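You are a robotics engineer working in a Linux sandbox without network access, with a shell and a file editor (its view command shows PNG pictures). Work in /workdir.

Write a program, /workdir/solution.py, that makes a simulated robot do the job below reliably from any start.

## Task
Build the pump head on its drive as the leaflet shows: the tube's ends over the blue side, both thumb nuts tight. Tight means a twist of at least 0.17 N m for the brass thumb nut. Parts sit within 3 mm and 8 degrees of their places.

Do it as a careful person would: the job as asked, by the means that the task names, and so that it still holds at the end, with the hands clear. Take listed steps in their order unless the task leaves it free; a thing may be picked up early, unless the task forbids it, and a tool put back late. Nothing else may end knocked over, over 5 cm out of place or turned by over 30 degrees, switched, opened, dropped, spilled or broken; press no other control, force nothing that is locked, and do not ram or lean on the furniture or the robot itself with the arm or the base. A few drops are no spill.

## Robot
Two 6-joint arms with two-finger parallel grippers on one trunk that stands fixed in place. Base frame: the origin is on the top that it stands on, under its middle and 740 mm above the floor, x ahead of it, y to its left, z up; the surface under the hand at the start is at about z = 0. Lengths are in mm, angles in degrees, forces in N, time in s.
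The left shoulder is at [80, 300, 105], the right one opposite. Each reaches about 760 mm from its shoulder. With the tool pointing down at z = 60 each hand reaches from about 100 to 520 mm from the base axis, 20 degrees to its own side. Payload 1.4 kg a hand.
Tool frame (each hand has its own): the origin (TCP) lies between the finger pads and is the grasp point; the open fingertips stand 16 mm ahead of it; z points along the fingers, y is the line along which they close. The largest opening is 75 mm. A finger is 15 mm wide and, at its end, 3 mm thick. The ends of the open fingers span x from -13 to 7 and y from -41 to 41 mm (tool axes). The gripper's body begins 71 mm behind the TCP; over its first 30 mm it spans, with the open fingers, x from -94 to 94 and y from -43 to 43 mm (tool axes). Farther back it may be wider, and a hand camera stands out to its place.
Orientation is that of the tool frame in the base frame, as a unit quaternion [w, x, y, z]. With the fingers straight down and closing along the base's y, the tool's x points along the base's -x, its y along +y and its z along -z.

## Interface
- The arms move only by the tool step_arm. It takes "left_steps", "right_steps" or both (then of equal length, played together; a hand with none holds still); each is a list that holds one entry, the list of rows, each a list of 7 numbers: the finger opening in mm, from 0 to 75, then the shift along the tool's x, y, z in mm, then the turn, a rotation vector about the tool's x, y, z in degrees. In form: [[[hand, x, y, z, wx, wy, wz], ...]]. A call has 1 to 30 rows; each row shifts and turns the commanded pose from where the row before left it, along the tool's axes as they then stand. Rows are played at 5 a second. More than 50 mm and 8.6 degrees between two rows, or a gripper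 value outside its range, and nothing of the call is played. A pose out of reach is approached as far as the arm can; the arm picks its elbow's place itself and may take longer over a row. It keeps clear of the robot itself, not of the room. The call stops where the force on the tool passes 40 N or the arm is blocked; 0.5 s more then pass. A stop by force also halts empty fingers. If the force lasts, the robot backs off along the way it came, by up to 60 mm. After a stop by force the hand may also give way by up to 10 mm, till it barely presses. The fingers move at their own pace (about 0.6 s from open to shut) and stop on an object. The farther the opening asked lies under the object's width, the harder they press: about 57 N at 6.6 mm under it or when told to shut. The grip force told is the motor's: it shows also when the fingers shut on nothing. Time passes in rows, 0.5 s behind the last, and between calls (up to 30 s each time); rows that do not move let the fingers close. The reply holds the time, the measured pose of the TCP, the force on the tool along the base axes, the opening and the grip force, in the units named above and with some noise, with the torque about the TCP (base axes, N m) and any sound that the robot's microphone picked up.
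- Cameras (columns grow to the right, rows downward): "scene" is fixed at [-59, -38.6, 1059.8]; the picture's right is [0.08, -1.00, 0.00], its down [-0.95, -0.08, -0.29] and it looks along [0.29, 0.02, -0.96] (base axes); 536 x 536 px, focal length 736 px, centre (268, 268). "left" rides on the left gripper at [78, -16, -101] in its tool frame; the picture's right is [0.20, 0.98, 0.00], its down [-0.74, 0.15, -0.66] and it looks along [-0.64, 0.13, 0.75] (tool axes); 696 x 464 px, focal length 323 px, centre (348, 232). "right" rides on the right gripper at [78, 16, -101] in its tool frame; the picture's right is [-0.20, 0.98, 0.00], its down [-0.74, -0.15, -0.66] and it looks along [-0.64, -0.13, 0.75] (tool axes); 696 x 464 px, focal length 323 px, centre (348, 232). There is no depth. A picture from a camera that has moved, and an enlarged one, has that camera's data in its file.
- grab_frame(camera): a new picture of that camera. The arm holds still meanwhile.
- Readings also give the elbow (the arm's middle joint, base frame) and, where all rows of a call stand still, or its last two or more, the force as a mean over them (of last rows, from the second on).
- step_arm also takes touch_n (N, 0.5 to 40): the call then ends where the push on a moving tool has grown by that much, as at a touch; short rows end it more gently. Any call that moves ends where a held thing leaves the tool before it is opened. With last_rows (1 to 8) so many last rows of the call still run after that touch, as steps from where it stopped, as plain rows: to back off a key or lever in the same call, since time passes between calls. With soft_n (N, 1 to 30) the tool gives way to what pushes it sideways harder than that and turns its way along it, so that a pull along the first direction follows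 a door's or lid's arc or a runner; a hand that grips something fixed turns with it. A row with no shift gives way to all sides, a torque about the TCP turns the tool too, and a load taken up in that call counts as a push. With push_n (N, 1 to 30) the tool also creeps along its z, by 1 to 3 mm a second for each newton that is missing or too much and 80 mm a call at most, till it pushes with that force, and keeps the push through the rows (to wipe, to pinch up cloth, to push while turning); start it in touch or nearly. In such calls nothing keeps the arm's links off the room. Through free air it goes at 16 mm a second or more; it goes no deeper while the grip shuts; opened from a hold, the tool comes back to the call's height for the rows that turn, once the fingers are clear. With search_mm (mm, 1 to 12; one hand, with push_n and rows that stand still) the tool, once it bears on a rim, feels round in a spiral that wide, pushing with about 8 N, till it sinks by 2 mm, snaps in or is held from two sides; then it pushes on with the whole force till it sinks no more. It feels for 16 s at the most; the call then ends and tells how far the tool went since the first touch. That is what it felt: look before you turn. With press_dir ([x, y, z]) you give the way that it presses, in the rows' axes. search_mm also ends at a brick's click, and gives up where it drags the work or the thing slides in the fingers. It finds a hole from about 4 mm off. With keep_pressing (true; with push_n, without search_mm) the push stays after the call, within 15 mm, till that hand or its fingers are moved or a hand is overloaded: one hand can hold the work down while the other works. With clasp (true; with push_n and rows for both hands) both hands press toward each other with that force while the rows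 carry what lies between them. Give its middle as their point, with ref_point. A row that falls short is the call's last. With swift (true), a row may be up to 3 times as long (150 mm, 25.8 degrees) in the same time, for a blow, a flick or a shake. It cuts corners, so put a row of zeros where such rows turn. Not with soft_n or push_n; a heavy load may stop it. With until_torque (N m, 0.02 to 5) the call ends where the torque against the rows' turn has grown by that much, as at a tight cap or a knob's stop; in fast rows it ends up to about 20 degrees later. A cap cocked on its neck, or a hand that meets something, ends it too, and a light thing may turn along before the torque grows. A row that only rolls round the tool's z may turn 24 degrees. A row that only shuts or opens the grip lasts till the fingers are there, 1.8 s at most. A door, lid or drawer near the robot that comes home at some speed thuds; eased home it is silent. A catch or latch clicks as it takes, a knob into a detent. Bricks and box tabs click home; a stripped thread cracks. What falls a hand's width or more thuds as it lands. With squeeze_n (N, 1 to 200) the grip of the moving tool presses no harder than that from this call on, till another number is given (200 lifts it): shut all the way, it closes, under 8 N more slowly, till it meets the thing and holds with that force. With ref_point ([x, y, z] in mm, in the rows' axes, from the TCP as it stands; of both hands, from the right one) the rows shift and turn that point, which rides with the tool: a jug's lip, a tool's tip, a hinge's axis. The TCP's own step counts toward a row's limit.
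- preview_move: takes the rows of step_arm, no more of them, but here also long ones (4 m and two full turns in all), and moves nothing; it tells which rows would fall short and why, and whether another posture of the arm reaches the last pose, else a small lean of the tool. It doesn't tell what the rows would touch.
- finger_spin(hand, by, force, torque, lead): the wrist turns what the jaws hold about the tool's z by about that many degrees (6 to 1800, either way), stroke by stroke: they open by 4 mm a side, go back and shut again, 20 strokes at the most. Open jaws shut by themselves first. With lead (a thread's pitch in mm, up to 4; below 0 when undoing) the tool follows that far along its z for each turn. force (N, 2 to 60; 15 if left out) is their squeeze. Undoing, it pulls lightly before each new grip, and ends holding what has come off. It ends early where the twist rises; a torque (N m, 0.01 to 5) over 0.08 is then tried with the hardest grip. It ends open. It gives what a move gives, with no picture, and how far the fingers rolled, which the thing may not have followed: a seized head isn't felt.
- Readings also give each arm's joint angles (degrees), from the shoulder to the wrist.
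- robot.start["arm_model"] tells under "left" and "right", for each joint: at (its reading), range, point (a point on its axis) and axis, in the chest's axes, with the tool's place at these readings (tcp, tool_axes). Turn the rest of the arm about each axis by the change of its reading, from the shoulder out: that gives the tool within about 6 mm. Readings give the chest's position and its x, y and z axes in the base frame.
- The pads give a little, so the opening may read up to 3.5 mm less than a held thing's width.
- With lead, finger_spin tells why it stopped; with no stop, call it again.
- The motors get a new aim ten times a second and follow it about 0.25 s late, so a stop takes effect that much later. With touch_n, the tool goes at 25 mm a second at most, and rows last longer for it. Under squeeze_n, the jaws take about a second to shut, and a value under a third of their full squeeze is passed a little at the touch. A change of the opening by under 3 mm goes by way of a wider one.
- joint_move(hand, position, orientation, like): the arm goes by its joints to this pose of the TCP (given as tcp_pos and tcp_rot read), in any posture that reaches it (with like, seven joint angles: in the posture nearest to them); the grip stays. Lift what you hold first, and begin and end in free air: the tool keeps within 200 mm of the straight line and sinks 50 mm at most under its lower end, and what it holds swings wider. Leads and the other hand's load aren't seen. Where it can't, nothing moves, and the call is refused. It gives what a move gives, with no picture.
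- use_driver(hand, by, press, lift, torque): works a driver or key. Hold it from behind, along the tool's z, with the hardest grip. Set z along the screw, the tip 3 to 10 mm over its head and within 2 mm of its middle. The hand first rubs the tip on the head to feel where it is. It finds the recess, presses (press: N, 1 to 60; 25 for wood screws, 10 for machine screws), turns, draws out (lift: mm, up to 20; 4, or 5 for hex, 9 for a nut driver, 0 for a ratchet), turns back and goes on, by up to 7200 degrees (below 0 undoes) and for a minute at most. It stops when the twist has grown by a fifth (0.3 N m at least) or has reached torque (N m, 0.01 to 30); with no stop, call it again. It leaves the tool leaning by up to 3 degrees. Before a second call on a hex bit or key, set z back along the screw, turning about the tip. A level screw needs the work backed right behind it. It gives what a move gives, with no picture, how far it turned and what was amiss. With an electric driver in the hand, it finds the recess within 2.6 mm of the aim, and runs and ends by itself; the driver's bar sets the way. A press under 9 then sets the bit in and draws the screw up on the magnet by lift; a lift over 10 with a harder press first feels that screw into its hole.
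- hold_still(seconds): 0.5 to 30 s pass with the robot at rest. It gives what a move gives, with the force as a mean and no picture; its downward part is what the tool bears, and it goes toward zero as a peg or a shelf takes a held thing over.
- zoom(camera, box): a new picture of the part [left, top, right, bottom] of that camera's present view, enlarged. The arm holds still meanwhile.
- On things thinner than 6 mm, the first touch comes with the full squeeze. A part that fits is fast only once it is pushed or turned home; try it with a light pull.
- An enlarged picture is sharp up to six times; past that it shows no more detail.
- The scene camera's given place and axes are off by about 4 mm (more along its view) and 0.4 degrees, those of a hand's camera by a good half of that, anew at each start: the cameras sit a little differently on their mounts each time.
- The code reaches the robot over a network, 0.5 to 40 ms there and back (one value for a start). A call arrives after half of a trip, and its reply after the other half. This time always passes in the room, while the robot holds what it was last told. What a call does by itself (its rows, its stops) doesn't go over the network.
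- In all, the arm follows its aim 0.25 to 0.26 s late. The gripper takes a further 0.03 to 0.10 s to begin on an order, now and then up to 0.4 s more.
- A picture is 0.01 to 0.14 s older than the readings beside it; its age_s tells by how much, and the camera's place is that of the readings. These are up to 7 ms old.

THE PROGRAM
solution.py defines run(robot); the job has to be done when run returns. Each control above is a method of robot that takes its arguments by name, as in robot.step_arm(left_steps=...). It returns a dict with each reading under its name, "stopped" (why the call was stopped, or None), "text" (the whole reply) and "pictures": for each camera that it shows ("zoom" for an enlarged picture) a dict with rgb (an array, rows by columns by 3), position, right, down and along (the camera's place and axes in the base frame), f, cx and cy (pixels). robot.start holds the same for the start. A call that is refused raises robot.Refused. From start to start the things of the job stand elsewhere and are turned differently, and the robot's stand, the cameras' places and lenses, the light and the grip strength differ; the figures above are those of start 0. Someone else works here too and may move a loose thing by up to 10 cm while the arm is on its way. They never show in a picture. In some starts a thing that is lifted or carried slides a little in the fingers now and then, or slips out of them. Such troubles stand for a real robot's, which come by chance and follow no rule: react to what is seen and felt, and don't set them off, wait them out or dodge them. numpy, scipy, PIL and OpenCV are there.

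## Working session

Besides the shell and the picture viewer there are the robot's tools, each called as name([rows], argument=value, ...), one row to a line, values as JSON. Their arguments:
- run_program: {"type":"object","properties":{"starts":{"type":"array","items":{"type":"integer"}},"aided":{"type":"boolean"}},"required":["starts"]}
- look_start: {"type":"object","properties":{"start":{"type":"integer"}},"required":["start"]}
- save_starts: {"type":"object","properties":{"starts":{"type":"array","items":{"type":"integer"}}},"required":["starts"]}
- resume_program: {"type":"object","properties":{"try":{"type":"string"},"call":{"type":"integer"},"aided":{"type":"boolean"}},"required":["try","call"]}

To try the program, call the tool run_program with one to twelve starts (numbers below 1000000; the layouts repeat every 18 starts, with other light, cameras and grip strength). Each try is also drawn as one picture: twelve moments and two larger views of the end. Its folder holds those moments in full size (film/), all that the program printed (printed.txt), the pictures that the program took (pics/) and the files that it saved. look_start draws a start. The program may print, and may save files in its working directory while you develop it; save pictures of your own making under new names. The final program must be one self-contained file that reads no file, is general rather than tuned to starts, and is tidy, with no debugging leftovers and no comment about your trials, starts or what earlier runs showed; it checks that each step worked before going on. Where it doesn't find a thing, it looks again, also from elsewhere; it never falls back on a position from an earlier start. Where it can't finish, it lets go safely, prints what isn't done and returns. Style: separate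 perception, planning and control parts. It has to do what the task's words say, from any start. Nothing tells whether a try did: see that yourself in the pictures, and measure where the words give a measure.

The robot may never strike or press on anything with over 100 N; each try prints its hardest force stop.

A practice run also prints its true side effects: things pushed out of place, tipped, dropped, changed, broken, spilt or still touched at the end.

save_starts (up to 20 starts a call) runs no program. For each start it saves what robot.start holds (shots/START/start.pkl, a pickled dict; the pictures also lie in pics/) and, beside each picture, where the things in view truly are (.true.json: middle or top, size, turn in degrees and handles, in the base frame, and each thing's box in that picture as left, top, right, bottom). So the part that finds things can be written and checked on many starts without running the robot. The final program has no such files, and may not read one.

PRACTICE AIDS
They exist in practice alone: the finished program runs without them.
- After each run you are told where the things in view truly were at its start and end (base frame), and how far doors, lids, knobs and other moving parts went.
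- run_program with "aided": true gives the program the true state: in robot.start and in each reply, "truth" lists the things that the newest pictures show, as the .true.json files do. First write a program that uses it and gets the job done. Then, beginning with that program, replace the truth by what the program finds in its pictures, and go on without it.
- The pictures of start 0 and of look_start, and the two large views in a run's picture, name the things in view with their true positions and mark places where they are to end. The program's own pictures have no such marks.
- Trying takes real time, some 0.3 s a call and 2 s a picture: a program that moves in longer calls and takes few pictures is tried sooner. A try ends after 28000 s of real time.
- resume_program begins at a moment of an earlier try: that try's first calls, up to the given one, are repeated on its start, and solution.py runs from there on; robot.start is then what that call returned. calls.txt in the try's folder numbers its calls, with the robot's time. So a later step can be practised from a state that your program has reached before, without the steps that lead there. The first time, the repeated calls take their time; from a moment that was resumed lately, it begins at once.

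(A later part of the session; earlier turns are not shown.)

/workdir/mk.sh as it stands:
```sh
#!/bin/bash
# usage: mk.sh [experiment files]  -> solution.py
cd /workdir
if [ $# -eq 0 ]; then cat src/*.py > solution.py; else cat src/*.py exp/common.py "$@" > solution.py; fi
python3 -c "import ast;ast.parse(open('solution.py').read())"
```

```bash
cd /workdir && cat src/m_worker.py; cat exp/trace.py exp/full.py exp/common.py exp/state.py
```

```text
# ---------------------------------------------------------------- control: an arm with its camera

class Bench:
    """What is known to be on the table, and what has gone missing."""

    def __init__(self):
        self.things, self.lost, self.not_there = [], [], []
        self.span = (-440, 440)

    def all(self, model):
        return [thing for thing in self.things if thing.model is model]

    def loose(self, model):
        return [thing for thing in self.all(model) if not thing.mounted]

    @property
    def drive(self):
        return self.all(DRIVE)[0]

    @property
    def drive_looks(self):
        """The model that the drive is followed by, and the mounted track if that is a part of it."""
        track = [thing for thing in self.all(TRACK) if thing.mounted]
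        return DRIVE_WITH_TRACK if track else DRIVE, track

    @property
    def tall(self):
        """The screens of the things that can hide a whole part."""
        return [thing.screen for thing in self.things if thing.model in (DRIVE, LEAFLET)]

    @property
    def shunned(self):
        """Things that were seen from afar more than once, but were not there on a close look."""
        return [thing for thing in self.not_there
                if sum(other.model is thing.model and other.distance(thing.middle) < 15 for other in self.not_there) > 1]

    def add(self, thing):
        earlier = [old for old in self.lost if old.model is thing.model]
        if earlier:
            self.lost.remove(earlier[0])
            self.move(earlier[0], thing.frame)
        self.things.append(earlier[0] if earlier else thing)
        ys = thing.corners[:, 1]
        self.span = min(self.span[0], int(ys.min()) - 180), max(self.span[1], int(ys.max()) + 180)

    def move(self, thing, frame):
        """Gives a thing a new pose; the drive stands level on the table and takes along what is mounted."""
        if thing.model is DRIVE:
            frame = pose(frame[:3, 3] * [1, 1, 0], yaw=yaw_of(frame))
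            for rider in self.things:
                rider.frame = frame @ inv(thing.frame) @ rider.frame if rider.mounted else rider.frame
        thing.frame = frame

    def lose(self, thing, times=1):
        thing.mounted = False
        self.things.remove(thing)
        self.lost.append(thing)
        self.not_there += [Thing(thing.model, thing.frame)] * times
        return Setback(f"the {thing.model.name} is not where it was")

    def near(self, point, distance, *without):
        return [thing for thing in self.things if thing not in without and thing.distance(point, distance) < distance]

    def screens(self, thing, *without):
        """The things that may hide a part of this one."""
        return [other.screen for other in self.near(thing.middle, thing.model.radius + 70, thing, *without)
                if other.corners[:, 2].max() > thing.frame[2, 3] + 2 and not other.repeats(thing)]


class Worker:
    """One arm with its camera: looks at things, takes them and puts them in place."""

    PARKED = np.array([-8.0, -28.0, 100.0, 82.0, 90.0, 0.0])
    AROUND_NUT, TIGHT = 45.0, 0.27

    def __init__(self, robot, hand, bench):
        self.arm = Arm(robot, hand)
        self.camera = HandCamera(robot, self.arm)
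        self.bench, self.other = bench, None
        self.held, self.hold, self.grip = None, None, None
        self.drive_bias, self.taken_at = None, None
        self.target, self.failures = None, []

    # -- moving about

    def space(self, *without, other_at=None):
        obstacles = [(thing.model.solid, thing.frame) for thing in self.bench.things if thing not in (self.held, *without)]
        other = arm_solid(self.other.arm.kinematics, self.other.arm.joints if other_at is None else other_at)
        return Space(self.arm.kinematics, obstacles + [(other, np.eye(4)), (fence(*self.bench.span), np.eye(4))])

    def planner(self, part, *without):
        space = self.space(part, *without, other_at=self.PARKED)
        return Planner(space, self.camera.mount[:3, 3], self.failures, part, self.grip if part is self.held else grip_for(part))

    @property
    def load(self):
        return None if self.held is None else apply(self.hold, self.held.model.cloud)

    @property
    def load_radius(self):
        return 0.0 if self.held is None else self.held.model.radius

    def travel(self, joints, opening=None):
        width = self.arm.width if opening is None else max(opening, self.arm.width)
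        lack, stops = self.space().route(self.arm.joints, joints, width, self.load)
        if lack > 12:
            raise Setback("there is no free way")
        self.arm.opening = self.arm.opening if opening is None else opening
        self.arm.follow(stops[1:])

    def hover(self, tool, heights, wanted, opening=None):
        """Goes to the lowest of the heights over a tool pose at which the hand is clear, or else to the clearest."""
        self.target, kinematics = tool, self.arm.kinematics
        tools = np.array([eased(kinematics, shifted(tool, UP * height), radius=self.load_radius) for height in heights])
        joints = kinematics.inverse(tools)
        gaps = np.minimum(self.space().clearance(tools, opening or self.arm.width, self.load), body_gap(kinematics, joints) + 15)
        merit = np.where(kinematics.margin(joints) > 0, np.minimum(gaps, wanted), -np.inf)
        self.travel(self.arm.posture(tools[merit.argmax()]), opening)

    def park(self):
        self.target = None
        if np.abs(self.arm.joints - self.PARKED).max() > 5:
            self.travel(self.PARKED)

    def rise(self, height):
        self.arm.slide(eased(self.arm.kinematics, shifted(self.arm.tool, UP * height), radius=self.load_radius), 8.0)

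    def lift(self):
        """Rises off the table, and over the studs where the hand is at the drive."""
        tool, level = self.arm.tool, 35.0
        lowest = apply(tool, [[0, 0, 16]] if self.held is None else self.load)[:, 2].min()
        if any(drive.distance(tool[:3, 3] * [1, 1, 0] + UP * 20) < 5 for drive in self.bench.all(DRIVE)):
            level = STUD_TOP + 15
        if lowest < level:
            self.rise(max(level - lowest, 25))

    # -- looking

    def screens(self, thing, *without):
        if self.held is not None:
            self.held.frame = self.arm.tool @ self.hold
        return [self.arm.screen] + self.bench.screens(thing, *without)

    def see_drive(self, reach):
        """Corrects the arm by where its camera sees the drive, unless that has plainly been moved; gives the offset."""
        drive, (model, track) = self.bench.drive, self.bench.drive_looks
        screens, spread = self.screens(drive, *track), [10, 10, 10, 5, 5, 5]
        view = self.camera.close_up(apply(drive.frame, block((-75, 75), (-60, 60), (DECK, STUD_TOP))), reach)
        fit = refine(view, model, drive.frame, spread, 3.0, screens) if reach <= 4 else Fit(drive.frame)
        if fit.score < 0.7:
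            turns = range(-40, 41, 4) if reach > 50 else (-4, 0, 4)
            guesses = variants(drive.frame, view, turns, (-14, -7, 0, 7, 14))
            fit = max(fit, hunt(view, model, guesses, max(reach, 12), spread, screens, 0.82 if reach > 20 else 0.68))
        offset = np.linalg.norm(offset_between(drive.frame, fit.frame, UP * DECK)[:2])
        if fit.score < (0.55 if offset < 8 else 0.66):
            if reach > 50:
                raise Setback("the drive is not where it was")
            return self.see_drive(45 if reach < 35 else 110)
        if offset > (55 if self.drive_bias is None else 30):
            self.bench.move(drive, fit.frame)
        self.arm.correct(drive.frame @ inv(fit.frame) @ self.arm.tool)
        self.drive_bias = self.arm.kinematics.bias
        return offset

    def meet_drive(self):
        """Looks at the drive from high above, to learn the arm's bias there; gives how far off the drive seemed."""
        kinematics, centre, in_view = self.arm.kinematics, apply(self.bench.drive.frame, UP * DECK), np.array([-20, 0, 135])
        kinematics.bias, self.drive_bias = NO_BIAS, None
        out = centre[:2] - kinematics.base
        turn = tool_down(math.degrees(math.atan2(out[1], out[0])))
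        self.travel(self.arm.posture(eased(kinematics, pose(centre - turn @ in_view, turn), pivot=in_view)), 75.0)
        self.camera.calibrate()
        offset = self.see_drive(40)
        self.see_drive(4)
        return offset

    def see_near(self, thing, spread, reach=0.0, view=None):
        """Fits a thing where it should be, and if that fails, anywhere within reach."""
        view, screens = view or self.camera.close_up(thing.corners, 6 + reach / 2), self.screens(thing)
        guesses = variants(thing.frame, view, (-9, -4.5, 0, 4.5) if thing.model is NUT else (0,))
        fit = max(refine(view, thing.model, guess, spread, 2.5, screens) for guess in guesses)
        if reach and fit.score < 0.72:
            guesses = [frame for guess in guesses for frame in variants(guess, view, depths=(-5, 0, 5))]
            fit = max(fit, hunt(view, thing.model, guesses, reach, spread, screens, 0.68))
        return fit

    def see_loose(self, part):
        """Finds a loose part from above it, and the things around it in the same picture."""
        model, view, spread = part.model, self.camera.whole(), [10, 10, 10, 8, 8, 10]
        turns = {ROTOR: range(0, 120, 12), DISC: range(0, 120, 15), NUT: (0, 9), ROLLER: (0,)}.get(model, (-6, 0, 6))
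        rough = hunt(view, model, variants(part.frame, view, turns, (-12, -4, 4, 12)), 36, spread, self.screens(part))
        if rough.score < 0.75:
            foot = part.middle * [1, 1, 0] + UP * part.corners[:, 2].min()
            rough = max(rough, *(hunt(view, model, poses, 36, spread, self.screens(part)) for poses in rests(model, foot)))
        known, part.frame = part.frame, rough.frame
        fit = self.see_near(part, spread, 4)
        part.frame = known
        if fit.score < 0.62:
            raise self.bench.lose(part)
        shift = UP * np.clip(part.middle[2] - apply(fit.frame, UP * model.height / 2)[2], -10, 10)
        self.arm.correct(shifted(self.arm.tool, shift))
        part.frame, view.frame = shifted(fit.frame, shift), self.camera.frame
        for thing in self.bench.near(part.middle, 100, part):
            if thing.repeats(part):
                self.bench.lose(thing)
            elif not thing.mounted and thing.model not in (DRIVE, LEAFLET):
                fit = match(view, thing.model, variants(thing.frame, view, (-3, 0, 3)), 20, [6, 6, 3, 2, 2, 3], self.screens(thing))
                if fit.score > 0.65 and fit.share > 0.3:
                    thing.frame = fit.frame

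    def see_held(self, view=None):
        """Measures how the part lies in the hand."""
        part = self.held
        part.frame = self.arm.tool @ self.hold
        view = view or self.camera.close_up(part.corners, 10)
        fit = self.see_near(part, [4, 4, 4, 4, 4, 5], 8, view) if self.holding else Fit(part.frame)
        if part.model is ROLLER and fit.score:
            fit = max(refine(view, ROLLER, centred(guess, self.arm.tool), [4, 0.03, 4, 0.1, 4, 5], 1.0, self.screens(part))
                      for guess in variants(fit.frame, view, depths=np.arange(-6, 7, 1.5)))
        if fit.score < 0.5:
            raise Setback(f"the {part.model.name} is not in the hand as it should be")
        part.frame, self.hold = fit.frame, inv(self.arm.tool) @ fit.frame

    def see_work(self, seat, reach=4):
        """Measures the drive, the part in the hand and what will carry it; gives the part's pose in its seat."""
        self.see_drive(reach)
        carrier, view = seat.carrier, None
        if carrier.model is ROTOR:
            view = self.camera.close_up(np.vstack([self.held.corners, carrier.corners]), 4)
        self.see_held(view)
        if carrier.model is ROTOR:
            fit = self.see_near(carrier, [0.5, 0.5, 0.1, 0.1, 0.1, 3], view=view)
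            carrier.frame = fit.frame if fit.score > 0.5 else carrier.frame
        return inv(seat.frame()) @ self.held.frame

    def see_placed(self, part):
        """Measures a part that has been let go on the drive."""
        self.see_drive(4)
        fit = self.see_near(part, [2, 2, 3, 3, 3, 5], 8)
        if fit.score < 0.5:
            raise self.bench.lose(part)
        part.frame = fit.frame

    # -- taking and leaving

    @property
    def holding(self):
        return self.held is not None and self.arm.width > self.grip.width - 6

    def pick(self, part, seat):
        arm, near = self.arm, None
        for _ in range(3):
            self.grip = grip_for(part)
            grasp = self.planner(part).choose(seat, near)[1]
            if grasp is None or part.lying and not isinstance(seat, Spot):
                raise Setback(f"the {part.model.name} cannot be grasped as it lies")
            top = part.corners[:, 2].max() - apply(part.frame @ grasp, [0, 0, 16])[2]
            if near is not None and np.linalg.norm(rotvec(inv(near) @ part.frame @ grasp)) < 25:
                break
            near = part.frame @ grasp
            self.hover(near, top + np.array([26, 40, 60, 80, 110]), 20, self.grip.opening)
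            self.see_loose(part)
        else:
            raise Setback(f"the {part.model.name} looks different from each side")
        self.target, ahead = part.frame @ grasp, UP * min(top + 4, 14)
        arm.slide(eased(arm.kinematics, shifted(self.target, UP * (top + 8)), 0.0), 8.0)
        arm.settle(shifted(self.target, ahead), 1.5, 0)
        fit = self.see_near(part, [4, 4, 4, 3, 3, 4], 6)
        if fit.score < 0.55:
            raise self.bench.lose(part)
        part.frame = fit.frame
        arm.settle(shifted(part.frame @ grasp, ahead), 0.7, 3)
        if arm.lower(part.frame @ grasp) > 4.5:
            raise Setback(f"the fingers do not get down beside the {part.model.name}")
        arm.grip(0.0, squeeze_n=200)
        self.held, self.hold, self.taken_at = part, inv(arm.tool) @ part.frame, (arm.tool, part.frame)
        self.lift()
        self.see_held()

    def release(self):
        arm, part = self.arm, self.held
        part.frame = arm.tool @ self.hold
        arm.relax()
        arm.grip(self.grip.let_go)
        self.held = None
        self.rise(max(part.corners[:, 2].max() - apply(arm.tool, [0, 0, 16])[2], 0) + 25)

    def leave(self, tool, frame):
        """Sets the held part down with the tool at a pose; the part comes to rest at the frame."""
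        arm, part = self.arm, self.held
        self.hover(tool, (30, 45, 65), 20)
        arm.slide(eased(arm.kinematics, shifted(tool, UP * 12), 0.0, self.load_radius), 8.0)
        arm.slide(shifted(tool, UP * -5), 3.0)
        self.release()
        part.frame = frame

    def put_down(self, spots):
        """Leaves the held part on the best of the spots, or where it was taken if none is in reach."""
        grasp, planner = inv(self.hold), self.planner(self.held)
        options = [(*planner.turn_for(spot, grasp)[::-1], spot) for spot in spots]
        cost, turn, spot = min(options, key=first, default=(np.inf, None, None))
        if cost == np.inf:
            return self.leave(*self.taken_at)
        return self.leave(spot.tools(grasp[None])[0, turn], spot.frame(spot.turns[turn]))

    def get_clear(self):
        """Stops pressing and rises after a setback; a part that has left the hand counts as lost."""
        arm = self.arm
        if self.target is not None:
            self.failures.append(self.target)
        self.target = None
        arm.relax()
        if not self.holding:
            if self.held in self.bench.things:
                self.held.frame = arm.tool @ self.hold
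                self.bench.lose(self.held)
            self.held = None
            arm.grip(min(arm.width + 10, 75.0) if arm.opening == 0 else arm.opening)
        self.lift()

    # -- building

    def enter(self, seat):
        """Brings the held part over its seat and a little way onto it; gives the part's pose once home."""
        arm, part = self.arm, self.held
        arm.kinematics.bias = self.drive_bias
        turn, cost = self.planner(part).turn_for(seat, inv(self.hold))
        if cost == np.inf:
            raise Setback(f"the {part.model.name} cannot be brought to its seat as it is held")

        def tool_at(height):
            return shifted(seat.frame(seat.turns[turn]), UP * height) @ inv(self.hold)

        def line_up(tolerance, tries):
            arm.settle(tool_at(seat.entry + 4), tolerance, tries, self.hold[:3, 3], part.model.radius * (part.model.period > 20))

        self.hover(tool_at(STUD_TOP - seat.frame()[2, 3]), (20, 35), 15)
        self.see_work(seat, 15)
        arm.slide(eased(arm.kinematics, tool_at(seat.entry + 10), 0.0, part.model.radius), 8.0)
        for _ in range(5):
            line_up(0.8, 2)
            self.see_work(seat)
            line_up(0.35, 6)
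            arm.dip(apply(inv(seat.frame()) @ arm.tool, self.hold[:3, 3])[2] - seat.entry + 7)
            if seat.entered(self.see_work(seat)):
                return seat.frame(seat.turns[turn])
            self.rise(16)
        raise Setback(f"the {part.model.name} does not go onto its seat")

    def sink(self, home):
        """Lowers the held part from its entry to its home.

        The track's tube may catch on the edge of a roller, where pressing only wedges it; so a track that stays high
        is lifted and brought down again a little to the side.
        """
        arm, drop = self.arm, self.grip.drop
        if not drop and self.held.frame[2, 3] - home[2, 3] < 1:
            return
        for aside in (0, 6, 0, 10, -4, 4, 0):
            goal = home @ pose([0, aside, drop - 1.5]) @ inv(self.hold)
            arm.slide(goal, 3.0)
            if not drop or (inv(home) @ arm.tool @ self.hold)[2, 3] < drop + 2.8:
                return
            arm.slide(shifted(goal, UP * 22), 4.0)

    def insert(self, seat):
        """Puts the held part into its seat and checks that it sits there."""
        part, home = self.held, self.enter(seat)
        self.sink(home)
        self.release()
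        part.frame = home
        self.see_placed(part)
        if not seat.holds(part.frame):
            raise Setback(f"the {part.model.name} does not sit right")
        part.mounted = True

    def twist(self, nut, tools, squeeze, torque):
        """Turns a nut through the tool poses, lets go and turns back; tells whether the torque ended the stroke."""
        arm = self.arm
        rows = [arm.posture(tool) + arm.lag for tool in tools]
        arm.grip(0.0, squeeze_n=squeeze)
        stopped = arm.play(rows[1:] + rows[-1:], until_torque=torque)
        reached = np.argmin([np.abs(row - arm.joints).max() for row in rows])
        arm.play([arm.joints] * 2, [0.0, self.AROUND_NUT])
        self.held, nut.mounted = None, True
        arm.follow(rows[reached::-1])
        return "torque" in (stopped or "")

    def start_nut(self, thread):
        """Sets the held nut on its stud and gives it a first turn."""
        nut = self.held
        self.enter(thread)
        self.twist(nut, self.planner(nut).stroke(thread, self.arm.kinematics.forward(self.arm.aim - self.arm.lag)), 35, 0.15)
        self.rise(25)

    def tighten(self, nut, thread):
        """Runs a nut down stroke by stroke, then turns it with the hardest grip till the twist stops it twice."""
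        arm, planner = self.arm, self.planner(nut)
        grasp = planner.twisting_grasp(thread)[1]

        def start():
            return shifted(thread.frame(), UP * np.clip(nut.frame[2, 3] - thread.frame()[2, 3], -1, 6)) @ grasp

        arm.kinematics.bias = self.drive_bias
        self.hover(start(), (30, 45), 12, self.AROUND_NUT)
        self.see_drive(10)
        arm.slide(start(), 5.0)
        stops, turned_by = 0, 0.0
        for count in itertools.count():
            if count % 3 == 0 or stops:
                self.see_placed(nut)
                if not thread.centres(nut.frame):
                    nut.mounted = False
                    raise Setback("a nut is not on its stud")
            arm.settle(start(), 1.3, 1)
            tools = planner.stroke(thread, start(), 2.5 if stops else thread.STEP)
            stopped = self.twist(nut, tools, *((200, self.TIGHT) if stops else (35, 0.15)))
            stops = stops + 1 if stopped else 0
            turned_by += thread.STEP * len(tools)
            if stops == 3 or turned_by > 4500:
                break
        self.see_placed(nut)
        self.rise(30)
        if stops < 3 or not thread.holds(nut.frame):
            raise Setback("a nut does not come tight")
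# tracing wrappers, development only
LOG=[];CALLS=[0];DEPTH=[0];T0=time.process_time();LINES=[];SIM=[0.0];CAP=[1600]
def say(*a): LINES.append(f"{CALLS[0]:4d} {SIM[0]:5.0f}s"+"  "*DEPTH[0]+" "+" ".join(map(str,a)))
def shout(*a): say(*a);print(CALLS[0],*a)
class Spy:
    def __init__(s,r): s.r=r;s.start=r.start;s.Refused=r.Refused
    def __getattr__(s,n):
        def f(**k):
            try: r=getattr(s.r,n)(**k)
            except s.Refused as e: shout('REFUSED',n,e);raise
            CALLS[0]+=1;SIM[0]=r.get('time',SIM[0])
            if SIM[0]>CAP[0]: raise TimeoutError('cap')
            if r.get('stopped'): say('!! stopped',n,r['stopped'])
            if any(w in r.get('text','') for w in ('sound','heard','short')): say('>>',n,[l for l in r['text'].split('\n') if not l.startswith(('left_','right_','chest'))])
            for p in r.get('pictures',{}).values(): p['call']=CALLS[0]
            return r
        return f
_vi=View.__init__
def _init(s,picture,*a,**k): _vi(s,picture,*a,**k);s.call=picture.get('call',0);s.balance=a[0] if a else 1
View.__init__=_init
def _logfit(v,model,frame,screens,fit,kind):
    say(f"  {kind} {model.name} s{fit.score:.2f} v{fit.share:.1f} pic{v.call} moved",offset_between(frame,fit.frame,UP*model.height/2).round(1))
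    LOG.append(dict(call=v.call,model=model.name,track=model is DRIVE_WITH_TRACK,cam=v.frame.copy(),balance=v.balance,guess=frame,frame=fit.frame,score=fit.score,screens=[(s.pieces,f,g) for s,f,g in screens]))
_refine,_match,_examine,_scan,_hunt=refine,match,examine,scan,hunt;INNER=[0]
def refine(view,model,frame,spread,reach,screens=(),*a,**k):
    fit=_refine(view,model,frame,spread,reach,screens,*a,**k)
    if not INNER[0]: _logfit(view,model,frame,screens,fit,'refine')
    return fit
def match(view,model,guess,reach,spread,screens=(),*a,**k):
    INNER[0]+=1
    try: fit=_match(view,model,guess,reach,spread,screens,*a,**k)
    finally: INNER[0]-=1
    if not INNER[0]: _logfit(view,model,guess[len(guess)//2],screens,fit,'match')
    return fit
def hunt(view,model,guess,reach,spread,screens=(),*a,**k):
    INNER[0]+=1
    try: fit=_hunt(view,model,guess,reach,spread,screens,*a,**k)
    finally: INNER[0]-=1
    if not INNER[0]: _logfit(view,model,guess[len(guess)//2],screens,fit,'hunt')
    return fit
def examine(view,model,*a,**k):
    INNER[0]+=1
    try: fit=_examine(view,model,*a,**k)
    finally: INNER[0]-=1
    if fit.score>0.55: say(f"  examine {model.name} s{fit.score:.2f} v{fit.share:.1f}",desc(fit.frame))
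    return fit
def scan(view,*a,**k):
    t=time.process_time();r=_scan(view,*a,**k)
    say('scan from',view.eye.round(),f'cpu {time.process_time()-t:.0f}',show(r))
    cv2.imwrite(f'scan{CALLS[0]}.jpg',np.clip(view.rgb[...,::-1],0,255).astype(np.uint8),[1,93])
    pickle.dump(dict(f=view.f,centre=view.centre,frame=view.frame,doubt=view.doubt,known=[(t.model.name,t.frame,t.mounted) for t in a[0]],screens=[(s.pieces,f,g) for s,f,g in a[1]]),open(f'scan{CALLS[0]}.pkl','wb'))
    return r
def show(x):
    if isinstance(x,Thing): return x.model.name+desc(x.frame)
    if isinstance(x,np.ndarray) and x.shape==(4,4): return desc(x)
    if isinstance(x,(tuple,list)): return '('+' '.join(map(show,x))+')'
    if isinstance(x,dict): return '('+' '.join(map(show,x))+')'
    if isinstance(x,Spot): return 'spot'+desc(x.frame())
    if isinstance(x,Seat): return f'seat{np.round(x.offset)}'
    if isinstance(x,Model): return x.name
    if isinstance(x,Worker): return x.arm.hand
    if isinstance(x,float): return f'{x:.2f}'
    if isinstance(x,np.ndarray) and x.size>12: return f'array{x.shape}'
    return str(x) if isinstance(x,(int,str,np.ndarray,type(None),bool)) else type(x).__name__
def trace(cls,name,after=None,before=True):
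    if not hasattr(cls,name): return
    f=getattr(cls,name)
    def g(s,*a,**k):
        who=s.arm.hand[0] if hasattr(s,'arm') else s.hand[0] if hasattr(s,'hand') else ''
        if before: say(who,name,show(a));DEPTH[0]+=1
        try: r=f(s,*a,**k)
        except Setback as e:
            if not getattr(e,'told',0): shout('SETBACK in',name,e);e.told=1
            raise
        finally: DEPTH[0]-=before
        if after: say(who,name,'->',after(s,r,*a))
        return r
    setattr(cls,name,g)
def _f(s): return f"F {s.reply[s.hand+'_wrist_force']} T {s.reply[s.hand+'_ft_torque']}"
for n in ('pick','release','meet_drive','put_down','tighten','start_nut','get_clear','sink','enter','insert'): trace(Worker,n)
for n in ('search','recover','mount','fasten','survey','withdraw','locate_drive'): trace(Job,n)
trace(Job,'plan',lambda s,r,*a:show(r)+f' cpu {time.process_time()-T0:.0f}')
trace(Worker,'see_work',lambda s,r,*a:show(r)+f" lag {s.arm.aim-s.arm.joints} {_f(s.arm)}",False)
trace(Worker,'see_held',lambda s,r,*a:f"hold {s.hold[:3,3]} axis {s.hold[:3,2]*57.3} width {s.arm.width}",False)
trace(Worker,'see_placed',lambda s,r,*a:a[0].model.name+desc(inv(s.bench.drive.frame)@a[0].frame),False)
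trace(Worker,'see_loose',lambda s,r,*a:show(a[0]),False)
trace(Worker,'see_drive',lambda s,r,*a:f"bias {s.arm.kinematics.bias}",False)
trace(Worker,'travel',lambda s,r,*a:f"q {s.arm.joints.round()} at {s.arm.tool[:3,3].round()}",False)
trace(Worker,'twist',lambda s,r,*a:f"{len(a[1])} rows {a[2:]} -> {r}",False)
trace(Arm,'settle',lambda s,r,*a:f"miss {s.tool[:3,3]-a[0][:3,3]} rot {rotvec(s.tool@inv(a[0]))}",False)
trace(Arm,'lower',lambda s,r,*a:f"{r:.1f}",False)
trace(Arm,'slide',lambda s,r,*a:f"miss {s.tool[:3,3]-a[0][:3,3]} {_f(s)}",False)
trace(Arm,'jump',lambda s,r,*a:f"{s.joints-a[0]}",False)
_play=Arm.play
def _playing(s,rows,*a,**k):
    q=s.joints;r=_play(s,rows,*a,**k)
    if 'until_torque' in k: say(f"  turned {rotvec(s.tool@inv(s.kinematics.forward(q)))} width {s.width} {_f(s)}")
    return r
Arm.play=_playing
trace(Planner,'choose',lambda s,r,*a:f"{s.kinematics.side} {r[0]:.1f} "+('' if r[1] is None else f"lean {np.degrees(np.arcsin(r[1][2,0]))*-1:.0f}"),False)
def dump():
    pickle.dump(LOG,open('fits.pkl','wb'));shout('cpu',round(time.process_time()-T0),'sim',SIM[0]);open('trace.txt','w').write('\n'.join(LINES)+'\n')
STATES=[]
_insist=Job.insist
def _insisting(s,action,*a,**k):
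    if a:
        STATES.append(dict(call=CALLS[0],things=[(t.model.name,t.frame,t.mounted) for t in s.bench.things],span=s.bench.span,
            workers=[dict(drive_bias=w.drive_bias,bias=w.arm.kinematics.bias,mount=w.camera.mount,score=w.camera.mount_score,aim=w.arm.aim,opening=w.arm.opening) for w in s.workers]))
        pickle.dump(dict(start=s.scene.robot.start,states=STATES),open('states.pkl','wb'))
    return _insist(s,action,*a,**k)
Job.insist=_insisting
def run(robot):
    import traceback
    try: Job(Spy(robot)).run()
    except Exception: shout(traceback.format_exc()[-900:])
    dump()
import pickle,time
np.set_printoptions(precision=2,suppress=True,linewidth=200)
def quat(R):
    q=Rotation.from_matrix(R).as_quat();return [float(q[3]),*map(float,q[:3])]
def tcp(r,h):
    q=r[h+'_tcp_rot'];return pose(r[h+'_tcp_pos'],Rotation.from_quat([*q[1:],q[0]]).as_matrix())
def desc(T): return f"[{T[0,3]:.1f} {T[1,3]:.1f} {T[2,3]:.1f}] y{yaw_of(T):.1f} t{tilt_of(T):.1f}"
MODELS={'spare pump drive':DRIVE,'pump rotor':ROTOR,'pump roller':ROLLER,'roller keeper disc':DISC,'tube track':TRACK,'pump head cover':COVER,'brass thumb nut':NUT,'pump leaflet':LEAFLET,'rotor parts board':BOARDS[0],'pump housing board':BOARDS[1]}
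def true_things(truth):
    out=[]
    for t in truth:
        m=MODELS.get(t['name'])
        if m is None: continue
        T=pose(np.array(t['centre'])-[0,0,t['size'][2]/2],yaw=t['yaw'])
        if m is TRACK: T=T@pose([0,7,0])
        if m is LEAFLET: T[2,3]=0
        out.append(Thing(m,T))
    return out
import glob,traceback
def restore(robot,runs,index):
    """Job as it was at the start of a step of whichever of the runs this resume belongs to."""
    now=robot.start
    ALL={m.name:m for m in (*BOARDS,*PARTS,DRIVE,LEAFLET)}
    def timeof(run,call): return [float(l.split()[1]) for l in open(run+'/calls.txt') if l.split()[0]==str(call)][0]
    cands=[]
    for run in runs:
        d=pickle.load(open(f'/workdir/runs/{run}/states.pkl','rb'));cands.append((abs(timeof(f'/workdir/runs/{run}',d['states'][index]['call'])-now['time']),run,d))
    _,run,d=min(cands,key=first);st=d['states'][index];print('restoring',run,st['call'])
    spy=Spy(robot);spy.start=d['start'];CALLS[0]=st['call']
    J=Job(spy)
    for n,f,m in st['things']:
        t=Thing(ALL[n],f);t.mounted=m;J.bench.things.append(t)
    J.bench.span=st['span']
    r=spy.hold_still(seconds=0.5)
    for w,s in zip(J.workers,st['workers']):
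        w.arm.read(r);w.arm.aim=s['aim'];w.arm.opening=s['opening'];w.camera.mount=s['mount'];w.camera.mount_score=s['score']
        n=len(w.arm.kinematics.bias);pad=lambda b:None if b is None else np.r_[b,np.zeros(n)][:n]
        w.drive_bias=pad(s['drive_bias']);w.arm.kinematics.bias=pad(s['bias'])
    return J
```

```bash
cd /workdir && export OMP_NUM_THREADS=1 OPENBLAS_NUM_THREADS=1 && ./mk.sh && python3 -c "import solution" && cat tmp/dev.py tmp/t13.py tmp/t2.py tmp/t5.py tmp/ed.py tmp/sum.sh
```

```text
import glob,json,time,sys
for f in sorted(glob.glob('/workdir/src/*.py')): exec(compile(open(f).read(),f,'exec'))
exec(open('/workdir/exp/common.py').read())
from PIL import Image
def load(path):
    p={k:np.array(v) if isinstance(v,list) else v for k,v in json.load(open(path+'.json')).items()}
    p['rgb']=np.array(Image.open(path+'.png').convert('RGB'));return p
def draw(view,items,k=1.0,im=None):
    if im is None: im=cv2.resize(np.clip(view.rgb,0,255).astype(np.uint8),None,fx=k,fy=k,interpolation=cv2.INTER_CUBIC)
    for model,frame,*scr in items:
        s=Samples(view,model,frame,scr[0] if scr else ())
        if not len(s.points): continue
        off,clear=find_edges(view,s,3.0)
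        nz=max(0.12*view.scale(frame[:3,3]),0.8)*1.5
        for p,o,c in zip(s.pixels,off,clear):
            col=(0,255,0) if c>0.5 and abs(o)<nz else (255,0,255)
            cv2.circle(im,(int((p[0]*k-.5)*16),int((p[1]*k-.5)*16)),14,col,-1,cv2.LINE_AA,4)
    return im
def sheet(ims,cols,path,size=None):
    h=max(i.shape[0] for i in ims);w=max(i.shape[1] for i in ims)
    o=np.zeros((h*((len(ims)+cols-1)//cols),w*cols,3),np.uint8)
    for n,i in enumerate(ims): o[n//cols*h:n//cols*h+i.shape[0],n%cols*w:n%cols*w+i.shape[1]]=i
    if size: o=cv2.resize(o,None,fx=size,fy=size,interpolation=cv2.INTER_AREA)
    Image.fromarray(o).save(path)
def desc(T): return f"{np.round(T[:3,3],2)} yaw {yaw_of(T):.1f} tilt {tilt_of(T):.2f}"
# rescan logged scans: t13.py run:call,call
import sys;args=sys.argv[1:];sys.argv=sys.argv[:1]
exec(open('/workdir/tmp/fits.py').read())
_ex=examine
def examine(v,m,*a):
    f=_ex(v,m,*a)
    if f.score>0.55 and m is not LEAFLET: print('    ',m.name,round(f.score,2),round(f.share,1),desc(f.frame))
    return f
for a in args:
    run,calls=a.split(':')
    for c in calls.split(','):
        v,known,sc=scan_view(run,int(c));t=time.time();r=scan(v,known,sc)
        print(run,c,round(time.time()-t),'s',[[t.model.name for t in x] for x in r])
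exec(open('/workdir/tmp/sv.py').read())
def truth(s):
    T={}
    for f in glob.glob(f'/workdir/shots/{s%18}/pics/*.true.json'):
        for t in json.load(open(f))['things']: T[t['name'],tuple(t['centre'])]=t
    return true_things(T.values())
def robot_screens(v,d,name):
    out=[(MAST,np.eye(4),0),(ARM_BASES,np.eye(4),0)]
    for h,q in zip(HANDS,v.joints):
        k=Kinematics(d['start']['arm_model'][h],np.array(d['start']['chest position']))
        out.append((hand_solid(75),k.forward(q),2.0) if name.startswith(h) else (arm_solid(k,q),np.eye(4),-15))
    return out
_cand=candidates
def job(a):
    s,names=a;global candidates
    views,d=survey(s);T=truth(s);txt=[]
    for name,v in views.items():
        if not name.startswith(names): continue
        v.doubt=0.5 if name=='scene' else 2.5
        t0=time.time();out=[];tol=25 if name=='scene' else 60
        def err(m,f): return min([np.linalg.norm((t.middle-apply(f,UP*m.height/2))[:2]) for t in T if t.model is m] or [999])
        def candidates(table,m,*a):
            r=_cand(table,m,*a);fits=sorted((f for f,_ in r),reverse=True)
            out.append(m.name[:3]+m.name[-1]+' '+' '.join((f"*{f.score*100:.0f}" if err(m,f.frame)<tol else f"{f.score*100:.0f}") for i,f in enumerate(fits) if (i<=CLUES[m].count and f.score>.55) or err(m,f.frame)<tol))
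            return r
        found=scan(v,[],robot_screens(v,d,name))[0]
        false=[f'{t.model.name}{t.middle[:2].round()}' for t in found if err(t.model,t.frame)>=tol]
        miss=[f'{t.model.name}{t.middle[:2].round()}' for t in T if not any(f.model is t.model and np.linalg.norm((f.middle-t.middle)[:2])<tol for f in found)]
        txt.append(f"{s} {name} {time.time()-t0:.0f}s "+'|'.join(out)+(f'\n    FALSE {false}' if false else '')+(f'\n    MISS {miss}' if miss and name=='scene' else ''))
        pickle.dump([(t.model.name,t.frame) for t in found],open(f'/workdir/tmp/found_{s}_{name}.pkl','wb'))
    return '\n'.join(txt)
if __name__=='__main__':
    import multiprocessing as mp
    cv2.setNumThreads(1)
    with mp.Pool(2) as p:
        for r in p.imap(job,[(int(s),tuple(sys.argv[1].split(','))) for s in sys.argv[2:]]): print(r,flush=True)
# dry run of the planner on true layouts
__name__='x'
exec(open('/workdir/tmp/t2.py').read())
class Fake:
    def __init__(s,n): s.start=pickle.load(open(f'/workdir/shots/{n}/start.pkl','rb'))
    def grab_frame(s,camera): return s.start
def dry(n):
    J=Job(Fake(n));out=[];t0=time.time()
    for t in truth(n): J.bench.add(t)
    for m in PARTS:
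        while len(J.bench.all(m))<CLUES[m].count:
            sp=free_spots(J.workers[0].space(other_at=Worker.PARKED),m,[J.workers[0].arm.kinematics.base],[])[0];J.bench.add(Thing(m,sp.frame()));out.append('+'+m.name)
    if n==14:
        t=[t for t in J.bench.all(ROLLER) if t.middle[0]>400][0];t.frame=pose(t.middle*[1,1,0],yaw=170)@pose([-8,0,9.5],rot([0,90,0]))
    for w in J.workers: w.arm.joints=w.PARKED
    J.spots=lambda part,workers:free_spots(workers[0].space(part,other_at=Worker.PARKED),part.model,[w.arm.kinematics.base for w in workers],[])
    for name,act,seat in itertools.islice(J.steps(),9):
        for _ in range(3):
            try: w,p,place=J.plan(seat)
            except Setback as e: out.append(f'FAIL {e}');p=J.bench.loose(seat.model)[0];p.frame=seat.frame();p.mounted=True;break
            c,g=w.planner(p).choose(place);k=w.planner(p).turn_for(place,g)[0]
            lean=math.degrees(math.atan2(-g[2,0],-g[2,2]))
            s=f"{name[:3]}{w.arm.hand[0].upper()}{c:.0f}"+(f"/{lean:.0f}" if abs(lean)>12 else '')
            p.frame=place.frame(place.turns[k])
            if place is seat:
                p.mounted=True
                if name=='nuts':
                    w2=min(J.workers,key=lambda w:w.planner(p).twisting_grasp(seat)[0]);c,g2=w2.planner(p).twisting_grasp(seat)
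                    s+=f"[{len(w.planner(p).stroke(seat,p.frame@g))} {w2.arm.hand[0]}{len(w2.planner(p).stroke(seat,seat.frame()@g2))}/{tilt_of(g2)-180:.0f}]"
                out.append(s);break
            out.append(s+f">({p.frame[0,3]:.0f},{p.frame[1,3]:.0f})")
    return f"{n} {time.time()-t0:.0f}s "+' '.join(out)
import multiprocessing as mp
if len(sys.argv)>1:
  import __main__;__main__.dry=dry;dry.__module__='__main__'
  with mp.get_context('fork').Pool(2) as p:
    for r in p.imap(dry,map(int,sys.argv[1:])): print(r,flush=True)
def sub(p,*pairs):
    p='/workdir/'+p;s=open(p).read()
    for a,b in zip(pairs[::2],pairs[1::2]):
        assert s.count(a)==1,(s.count(a),a)
        s=s.replace(a,b)
    open(p,'w').write(s)
def between(p,a,b,new):
    p='/workdir/'+p;s=open(p).read();i=s.index(a);j=s.index(b,i) if b else len(s)
    open(p,'w').write(s[:i]+new+s[j:])
#!/bin/bash
# usage: sum.sh run  -> condensed trace
grep -v -E "choose|settle|slide|lower|hunt|refine|match|see_drive|examine|see_held|travel|turned|twist|  plan \(|insert|enter \(|release|jump" runs/$1/trace.txt | cut -c1-${2:-170}
```

```bash
cd /workdir && export OMP_NUM_THREADS=1 OPENBLAS_NUM_THREADS=1 && (time python3 tmp/t13.py 030_57:12,458 030_59:12,19 030_69:12,35 030_70:12) 2>&1 | cut -c1-150
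```

```text
     drive 0.89 1.0 [315.21  78.19   0.27] yaw -86.1 tilt 0.10
     drive 0.88 1.0 [314.61  80.1    0.95] yaw -86.1 tilt 0.10
     rotor board 0.74 1.0 [332.85 292.85  -1.65] yaw -88.3 tilt 0.19
     housing board 0.89 0.8 [ 348.59 -206.88   -0.27] yaw -86.1 tilt 0.15
     track 0.69 0.5 [139.16  37.62   2.19] yaw 51.5 tilt 0.38
     disc 0.93 1.0 [365.4  248.36  14.1 ] yaw 11.7 tilt 0.24
     nut 0.73 0.5 [519.52 432.45   9.18] yaw -136.0 tilt 86.07
     nut 0.8 0.6 [501.33 452.12  18.11] yaw -136.0 tilt 86.05
     nut 0.73 0.5 [511.76 441.05  14.82] yaw -136.0 tilt 86.06
     nut 0.83 1.0 [ 429.9  -283.29    9.8 ] yaw 1.7 tilt 1.17
     nut 0.74 0.5 [527.35 423.83   4.21] yaw -136.0 tilt 86.09
     nut 0.58 0.7 [491.78 462.05  18.58] yaw -135.9 tilt 85.95
     roller 0.89 1.0 [197.56 137.44   0.1 ] yaw 0.0 tilt 2.19
     roller 0.63 1.0 [189.74 136.81   6.72] yaw 17.8 tilt 90.30
     roller 0.9 1.0 [474.95 133.63   0.29] yaw -0.0 tilt 0.43
     roller 0.59 1.0 [465.82 131.27   7.72] yaw 29.4 tilt 89.30
     roller 0.83 1.0 [147.32 204.73  -0.45] yaw -0.0 tilt 0.30
     roller 0.57 1.0 [139.94 205.96   9.67] yaw 0.6 tilt 90.10
     roller 0.57 1.0 [519.72  -5.37   4.22] yaw 0.0 tilt 2.76
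     roller 0.58 1.0 [520.2   30.17   6.5 ] yaw -0.0 tilt 3.39
     rotor 0.88 1.0 [244.18 331.74   7.53] yaw -0.4 tilt 11.11
     rotor 0.62 0.9 [ 403.79 -199.38   15.78] yaw 96.8 tilt 14.66
     cover 0.57 0.7 [428.04  46.78  12.06] yaw 87.2 tilt 2.46
     cover 0.8 0.7 [437.83  23.11   4.36] yaw 84.3 tilt 0.36
030_57 12 30 s [['leaflet', 'drive', 'housing board', 'rotor board', 'track', 'disc', 'nut', 'nut', 'roller', 'roller', 'roller', 'rotor', 'cover'], [
     nut 0.78 0.6 [519.16 432.77   8.37] yaw -136.0 tilt 85.98
     nut 0.8 0.6 [501.37 452.07  18.04] yaw -136.0 tilt 86.03
     nut 0.67 0.5 [527.82 423.48   5.62] yaw -136.0 tilt 86.12
     nut 0.76 0.5 [511.57 441.2   14.15] yaw -135.9 tilt 85.96
     nut 0.58 0.7 [491.85 461.99  18.59] yaw -135.9 tilt 85.92
030_57 458 2 s [['nut'], []]
     drive 0.95 1.0 [296.88  64.5   -1.79] yaw 99.2 tilt 0.14
     rotor board 0.74 0.5 [333.81 306.39  -0.31] yaw -87.2 tilt 0.12
     housing board 0.86 1.0 [ 343.6  -167.15   -1.74] yaw -80.1 tilt 0.08
     track 0.91 1.0 [ 291.04 -177.32    1.7 ] yaw -80.2 tilt 0.87
     disc 0.71 1.0 [368.74 260.85  11.12] yaw 12.7 tilt 1.08
     nut 0.84 1.0 [ 286.39 -348.44   -0.  ] yaw -3.5 tilt 1.21
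     nut 0.88 1.0 [ 111.26 -183.63   -0.51] yaw 8.8 tilt 1.29
     roller 0.85 1.0 [196.29  19.53   0.03] yaw 0.0 tilt 0.99
     roller 0.82 1.0 [138.72 157.17   0.17] yaw 0.0 tilt 0.70
     rotor 0.83 1.0 [193.68 255.07   1.81] yaw 16.5 tilt 15.99
     cover 0.86 1.0 [ 443.6  -250.7     4.59] yaw 87.3 tilt 6.35
030_59 12 27 s [['leaflet', 'drive', 'housing board', 'rotor board', 'track', 'disc', 'nut', 'nut', 'roller', 'roller', 'rotor', 'cover'], []]
     roller 0.78 1.0 [209.53 393.52  -0.2 ] yaw 0.0 tilt 0.80
     roller 0.59 1.0 [212.09 385.18   9.29] yaw 109.6 tilt 93.71
     roller 0.68 1.0 [347.55 520.65  14.49] yaw 0.4 tilt 90.93
030_59 19 1 s [[], ['roller', 'roller']]
     drive 0.88 1.0 [206.77 -34.06  -7.89] yaw 149.0 tilt 0.02
     drive 0.64 0.6 [296.19  46.44   3.31] yaw -31.0 tilt 0.07
     rotor board 0.76 0.8 [ 278.49 -269.12    7.06] yaw -88.2 tilt 0.16
     rotor board 0.73 1.0 [335.19 214.55  -2.66] yaw -91.3 tilt 0.40
     track 0.88 0.9 [ 264.37 -266.36   13.66] yaw -88.3 tilt 0.88
     track 0.9 0.9 [ 278.37 -304.43   -4.64] yaw -87.9 tilt 0.02
     disc 0.88 1.0 [369.11 165.52   9.86] yaw 10.0 tilt 0.59
     nut 0.61 0.6 [ 284.73 -288.82   12.56] yaw 1.2 tilt 2.55
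     nut 0.9 1.0 [362.96  28.14   2.  ] yaw 9.8 tilt 0.96
     nut 0.57 1.0 [358.3   36.93   9.51] yaw -58.4 tilt 89.55
     roller 0.84 1.0 [377.29 297.09   0.24] yaw -0.0 tilt 0.45
     roller 0.58 1.0 [382.49 291.92   8.97] yaw 135.3 tilt 92.92
     roller 0.74 1.0 [375.38 358.08   0.22] yaw 0.0 tilt 1.33
     roller 0.8 1.0 [210.09 112.88  -0.4 ] yaw -0.0 tilt 0.97
     rotor 0.76 1.0 [439.75  79.44  -0.3 ] yaw 51.4 tilt 0.82
     rotor 0.56 0.6 [ 236.39 -303.3    19.09] yaw 76.8 tilt 8.82
030_69 12 28 s [['leaflet', 'drive', 'rotor board', 'track', 'disc', 'nut', 'roller', 'roller', 'rotor'], ['housing board', 'roller', 'cover']]
     housing board 0.58 0.4 [ 323.82 -285.57   -1.13] yaw 92.0 tilt 0.14
     nut 0.91 1.0 [389.84 -55.84   0.57] yaw 10.2 tilt 1.03
     nut 0.6 1.0 [385.23 -53.83   5.14] yaw 30.9 tilt 90.49
     nut 0.62 0.9 [354.18  41.67   1.74] yaw 8.0 tilt 0.74
     nut 0.59 1.0 [352.04  46.62  16.47] yaw -57.9 tilt 88.69
     roller 0.75 1.0 [375.38 358.09   0.23] yaw -0.0 tilt 1.30
     roller 0.82 1.0 [209.88 113.07  -0.23] yaw 0.0 tilt 0.93
     cover 0.89 1.0 [ 388.35 -373.45    6.08] yaw 85.4 tilt 8.05
     cover 0.9 1.0 [ 392.82 -384.28    0.99] yaw 85.2 tilt 7.85
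030_69 35 11 s [['nut', 'roller', 'cover'], ['housing board', 'roller']]
     drive 0.89 1.0 [ 343.19 -169.44    3.76] yaw 24.1 tilt 0.20
     rotor board 0.92 1.0 [333.63 120.5    0.23] yaw -90.3 tilt 0.12
     housing board 0.59 0.5 [ 311.08 -404.95   -0.17] yaw -92.0 tilt 0.10
     housing board 0.57 1.0 [350.8  148.24   9.05] yaw 179.7 tilt 0.03
     track 0.87 1.0 [ 188.96 -493.41    2.47] yaw 131.5 tilt 3.33
     disc 0.71 1.0 [364.83  72.54  16.69] yaw 9.5 tilt 5.89
     nut 0.85 1.0 [197.57 -76.61  -0.25] yaw 7.3 tilt 0.35
     nut 0.61 1.0 [ 338.83 -419.8    10.28] yaw 79.7 tilt 90.27
     roller 0.89 1.0 [500.94 180.17   0.1 ] yaw -0.0 tilt 0.78
     roller 0.7 1.0 [493.33 175.56   9.84] yaw 31.2 tilt 93.49
     roller 0.82 1.0 [114.48 -96.25   0.16] yaw -0.0 tilt 0.92
     roller 0.87 1.0 [156.26  61.03   0.32] yaw -0.0 tilt 1.14
     rotor 0.91 1.0 [468.94  17.97   1.53] yaw 55.2 tilt 0.99
     cover 0.74 1.0 [ 451.28 -472.63    2.  ] yaw 129.7 tilt 7.78
030_70 12 28 s [['leaflet', 'drive', 'rotor board', 'track', 'disc', 'nut', 'roller', 'roller', 'roller', 'rotor', 'cover'], ['housing board']]

real	2m7.503s
user	2m7.118s
sys	0m0.420s
```

```bash
cd /workdir && export OMP_NUM_THREADS=1 OPENBLAS_NUM_THREADS=1 && (time python3 tmp/t5.py $(seq 0 17)) 2>&1 | cut -c1-250
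```

```text
0 9s rotL7 rolL3 rolR5/20 rolR6 disL4 traL5/15 covR1 nutL3[21 l21/0] nutR6/15[21 l21/0]
1 15s rotL17/-20 rolR3 rolR3 rolL7 disL5 traR3 covR1 nutR4[21 l21/-0] nutR5[21 r21/0]
2 34s rotL6 rolL3 rolL3 rolL5 disL4 traR10/30 covL4 nutR2>(185,15) nutL4[21 l21/-5] nutR2>(185,15) nutL2[21 l21/0]
3 11s rotL20 rolL4 rolL4 rolL4 disL4 traR5/15 covL1 nutR12/30[15 l21/0] nutR7/15[21 l21/-5]
4 8s rotR5 rolL4 rolR6/-20 rolL6/25 disR5 traR3 covR0 nutR3[21 r21/0] nutR4[21 r21/-0]
5 8s +roller rotL6 rolR3 rolL3 rolL8 disL4 traR6 covR2/15 nutR5[21 l21/-5] nutL14/30[21 l21/-0]
6 9s rotL5 rolL5 rolL5 rolL2 disL4 traR4 covR2 nutL2[21 l21/0] nutL2[21 l21/0]
7 10s rotL5 rolL5 rolL6/-20 rolL2 disL4 traL7/30 covR0>(140,75) covL0 nutL3[21 l21/0] nutL4[21 l21/0]
8 9s rotR6 rolL4/15 rolL5/25 rolL6/-15 disR5 traR4 covR1 nutR3[21 r21/0] nutR11[21 r21/-0]
9 9s +nut rotL5 rolL3 rolL3 rolR3 disL4 traR4 covR1 nutR3[21 r21/0] nutR3[21 r21/0]
10 10s rotL6 rolL5 rolL5/15 rolL8 disL5 traL0>(140,-45) traL5/20 covR5/30 nutL6/15[21 l21/-15] nutL10/25[17 l18/-25]
11 12s rotL20 rolL3 rolR4 rolL7 disL4 traR5 covR1 nutR4[21 r21/-5] nutR3[21 l21/0]
12 19s rotL19 rolR4/15 rolL5 rolL5 disL5 traR8/-20 covL2 nutL5[21 l21/-10] nutR16/30[12 l18/-20]
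13 8s rotL5 rolL10 rolL6 rolL4 disL4 traL5 covL3/25 nutL3[21 l21/0] nutL3[21 l21/0]
14 16s rotR7 rolR4 rolR7/30 rolL3/-55>(170,45) rolL6/25 disR5 traR3 covR0 nutR4[21 r21/-5] nutR3[21 r21/-0]
15 9s rotL6 rolL4 rolR3 rolL8 disL4 traR6 covR1 nutR2[21 r21/0] nutL3[21 l21/0]
16 8s rotR6 rolR3 rolR4 rolL5/30 disR5 traR4 covR0 nutR2[21 r21/0] nutR5[21 r21/-5]
17 19s rotR9 rolR3 rolR8 rolL4>(125,75) rolR6 disR4 traR5 covR1 nutR3[21 r21/0] nutR3[21 r21/0]

real	1m58.806s
user	3m34.240s
sys	0m9.045s
```

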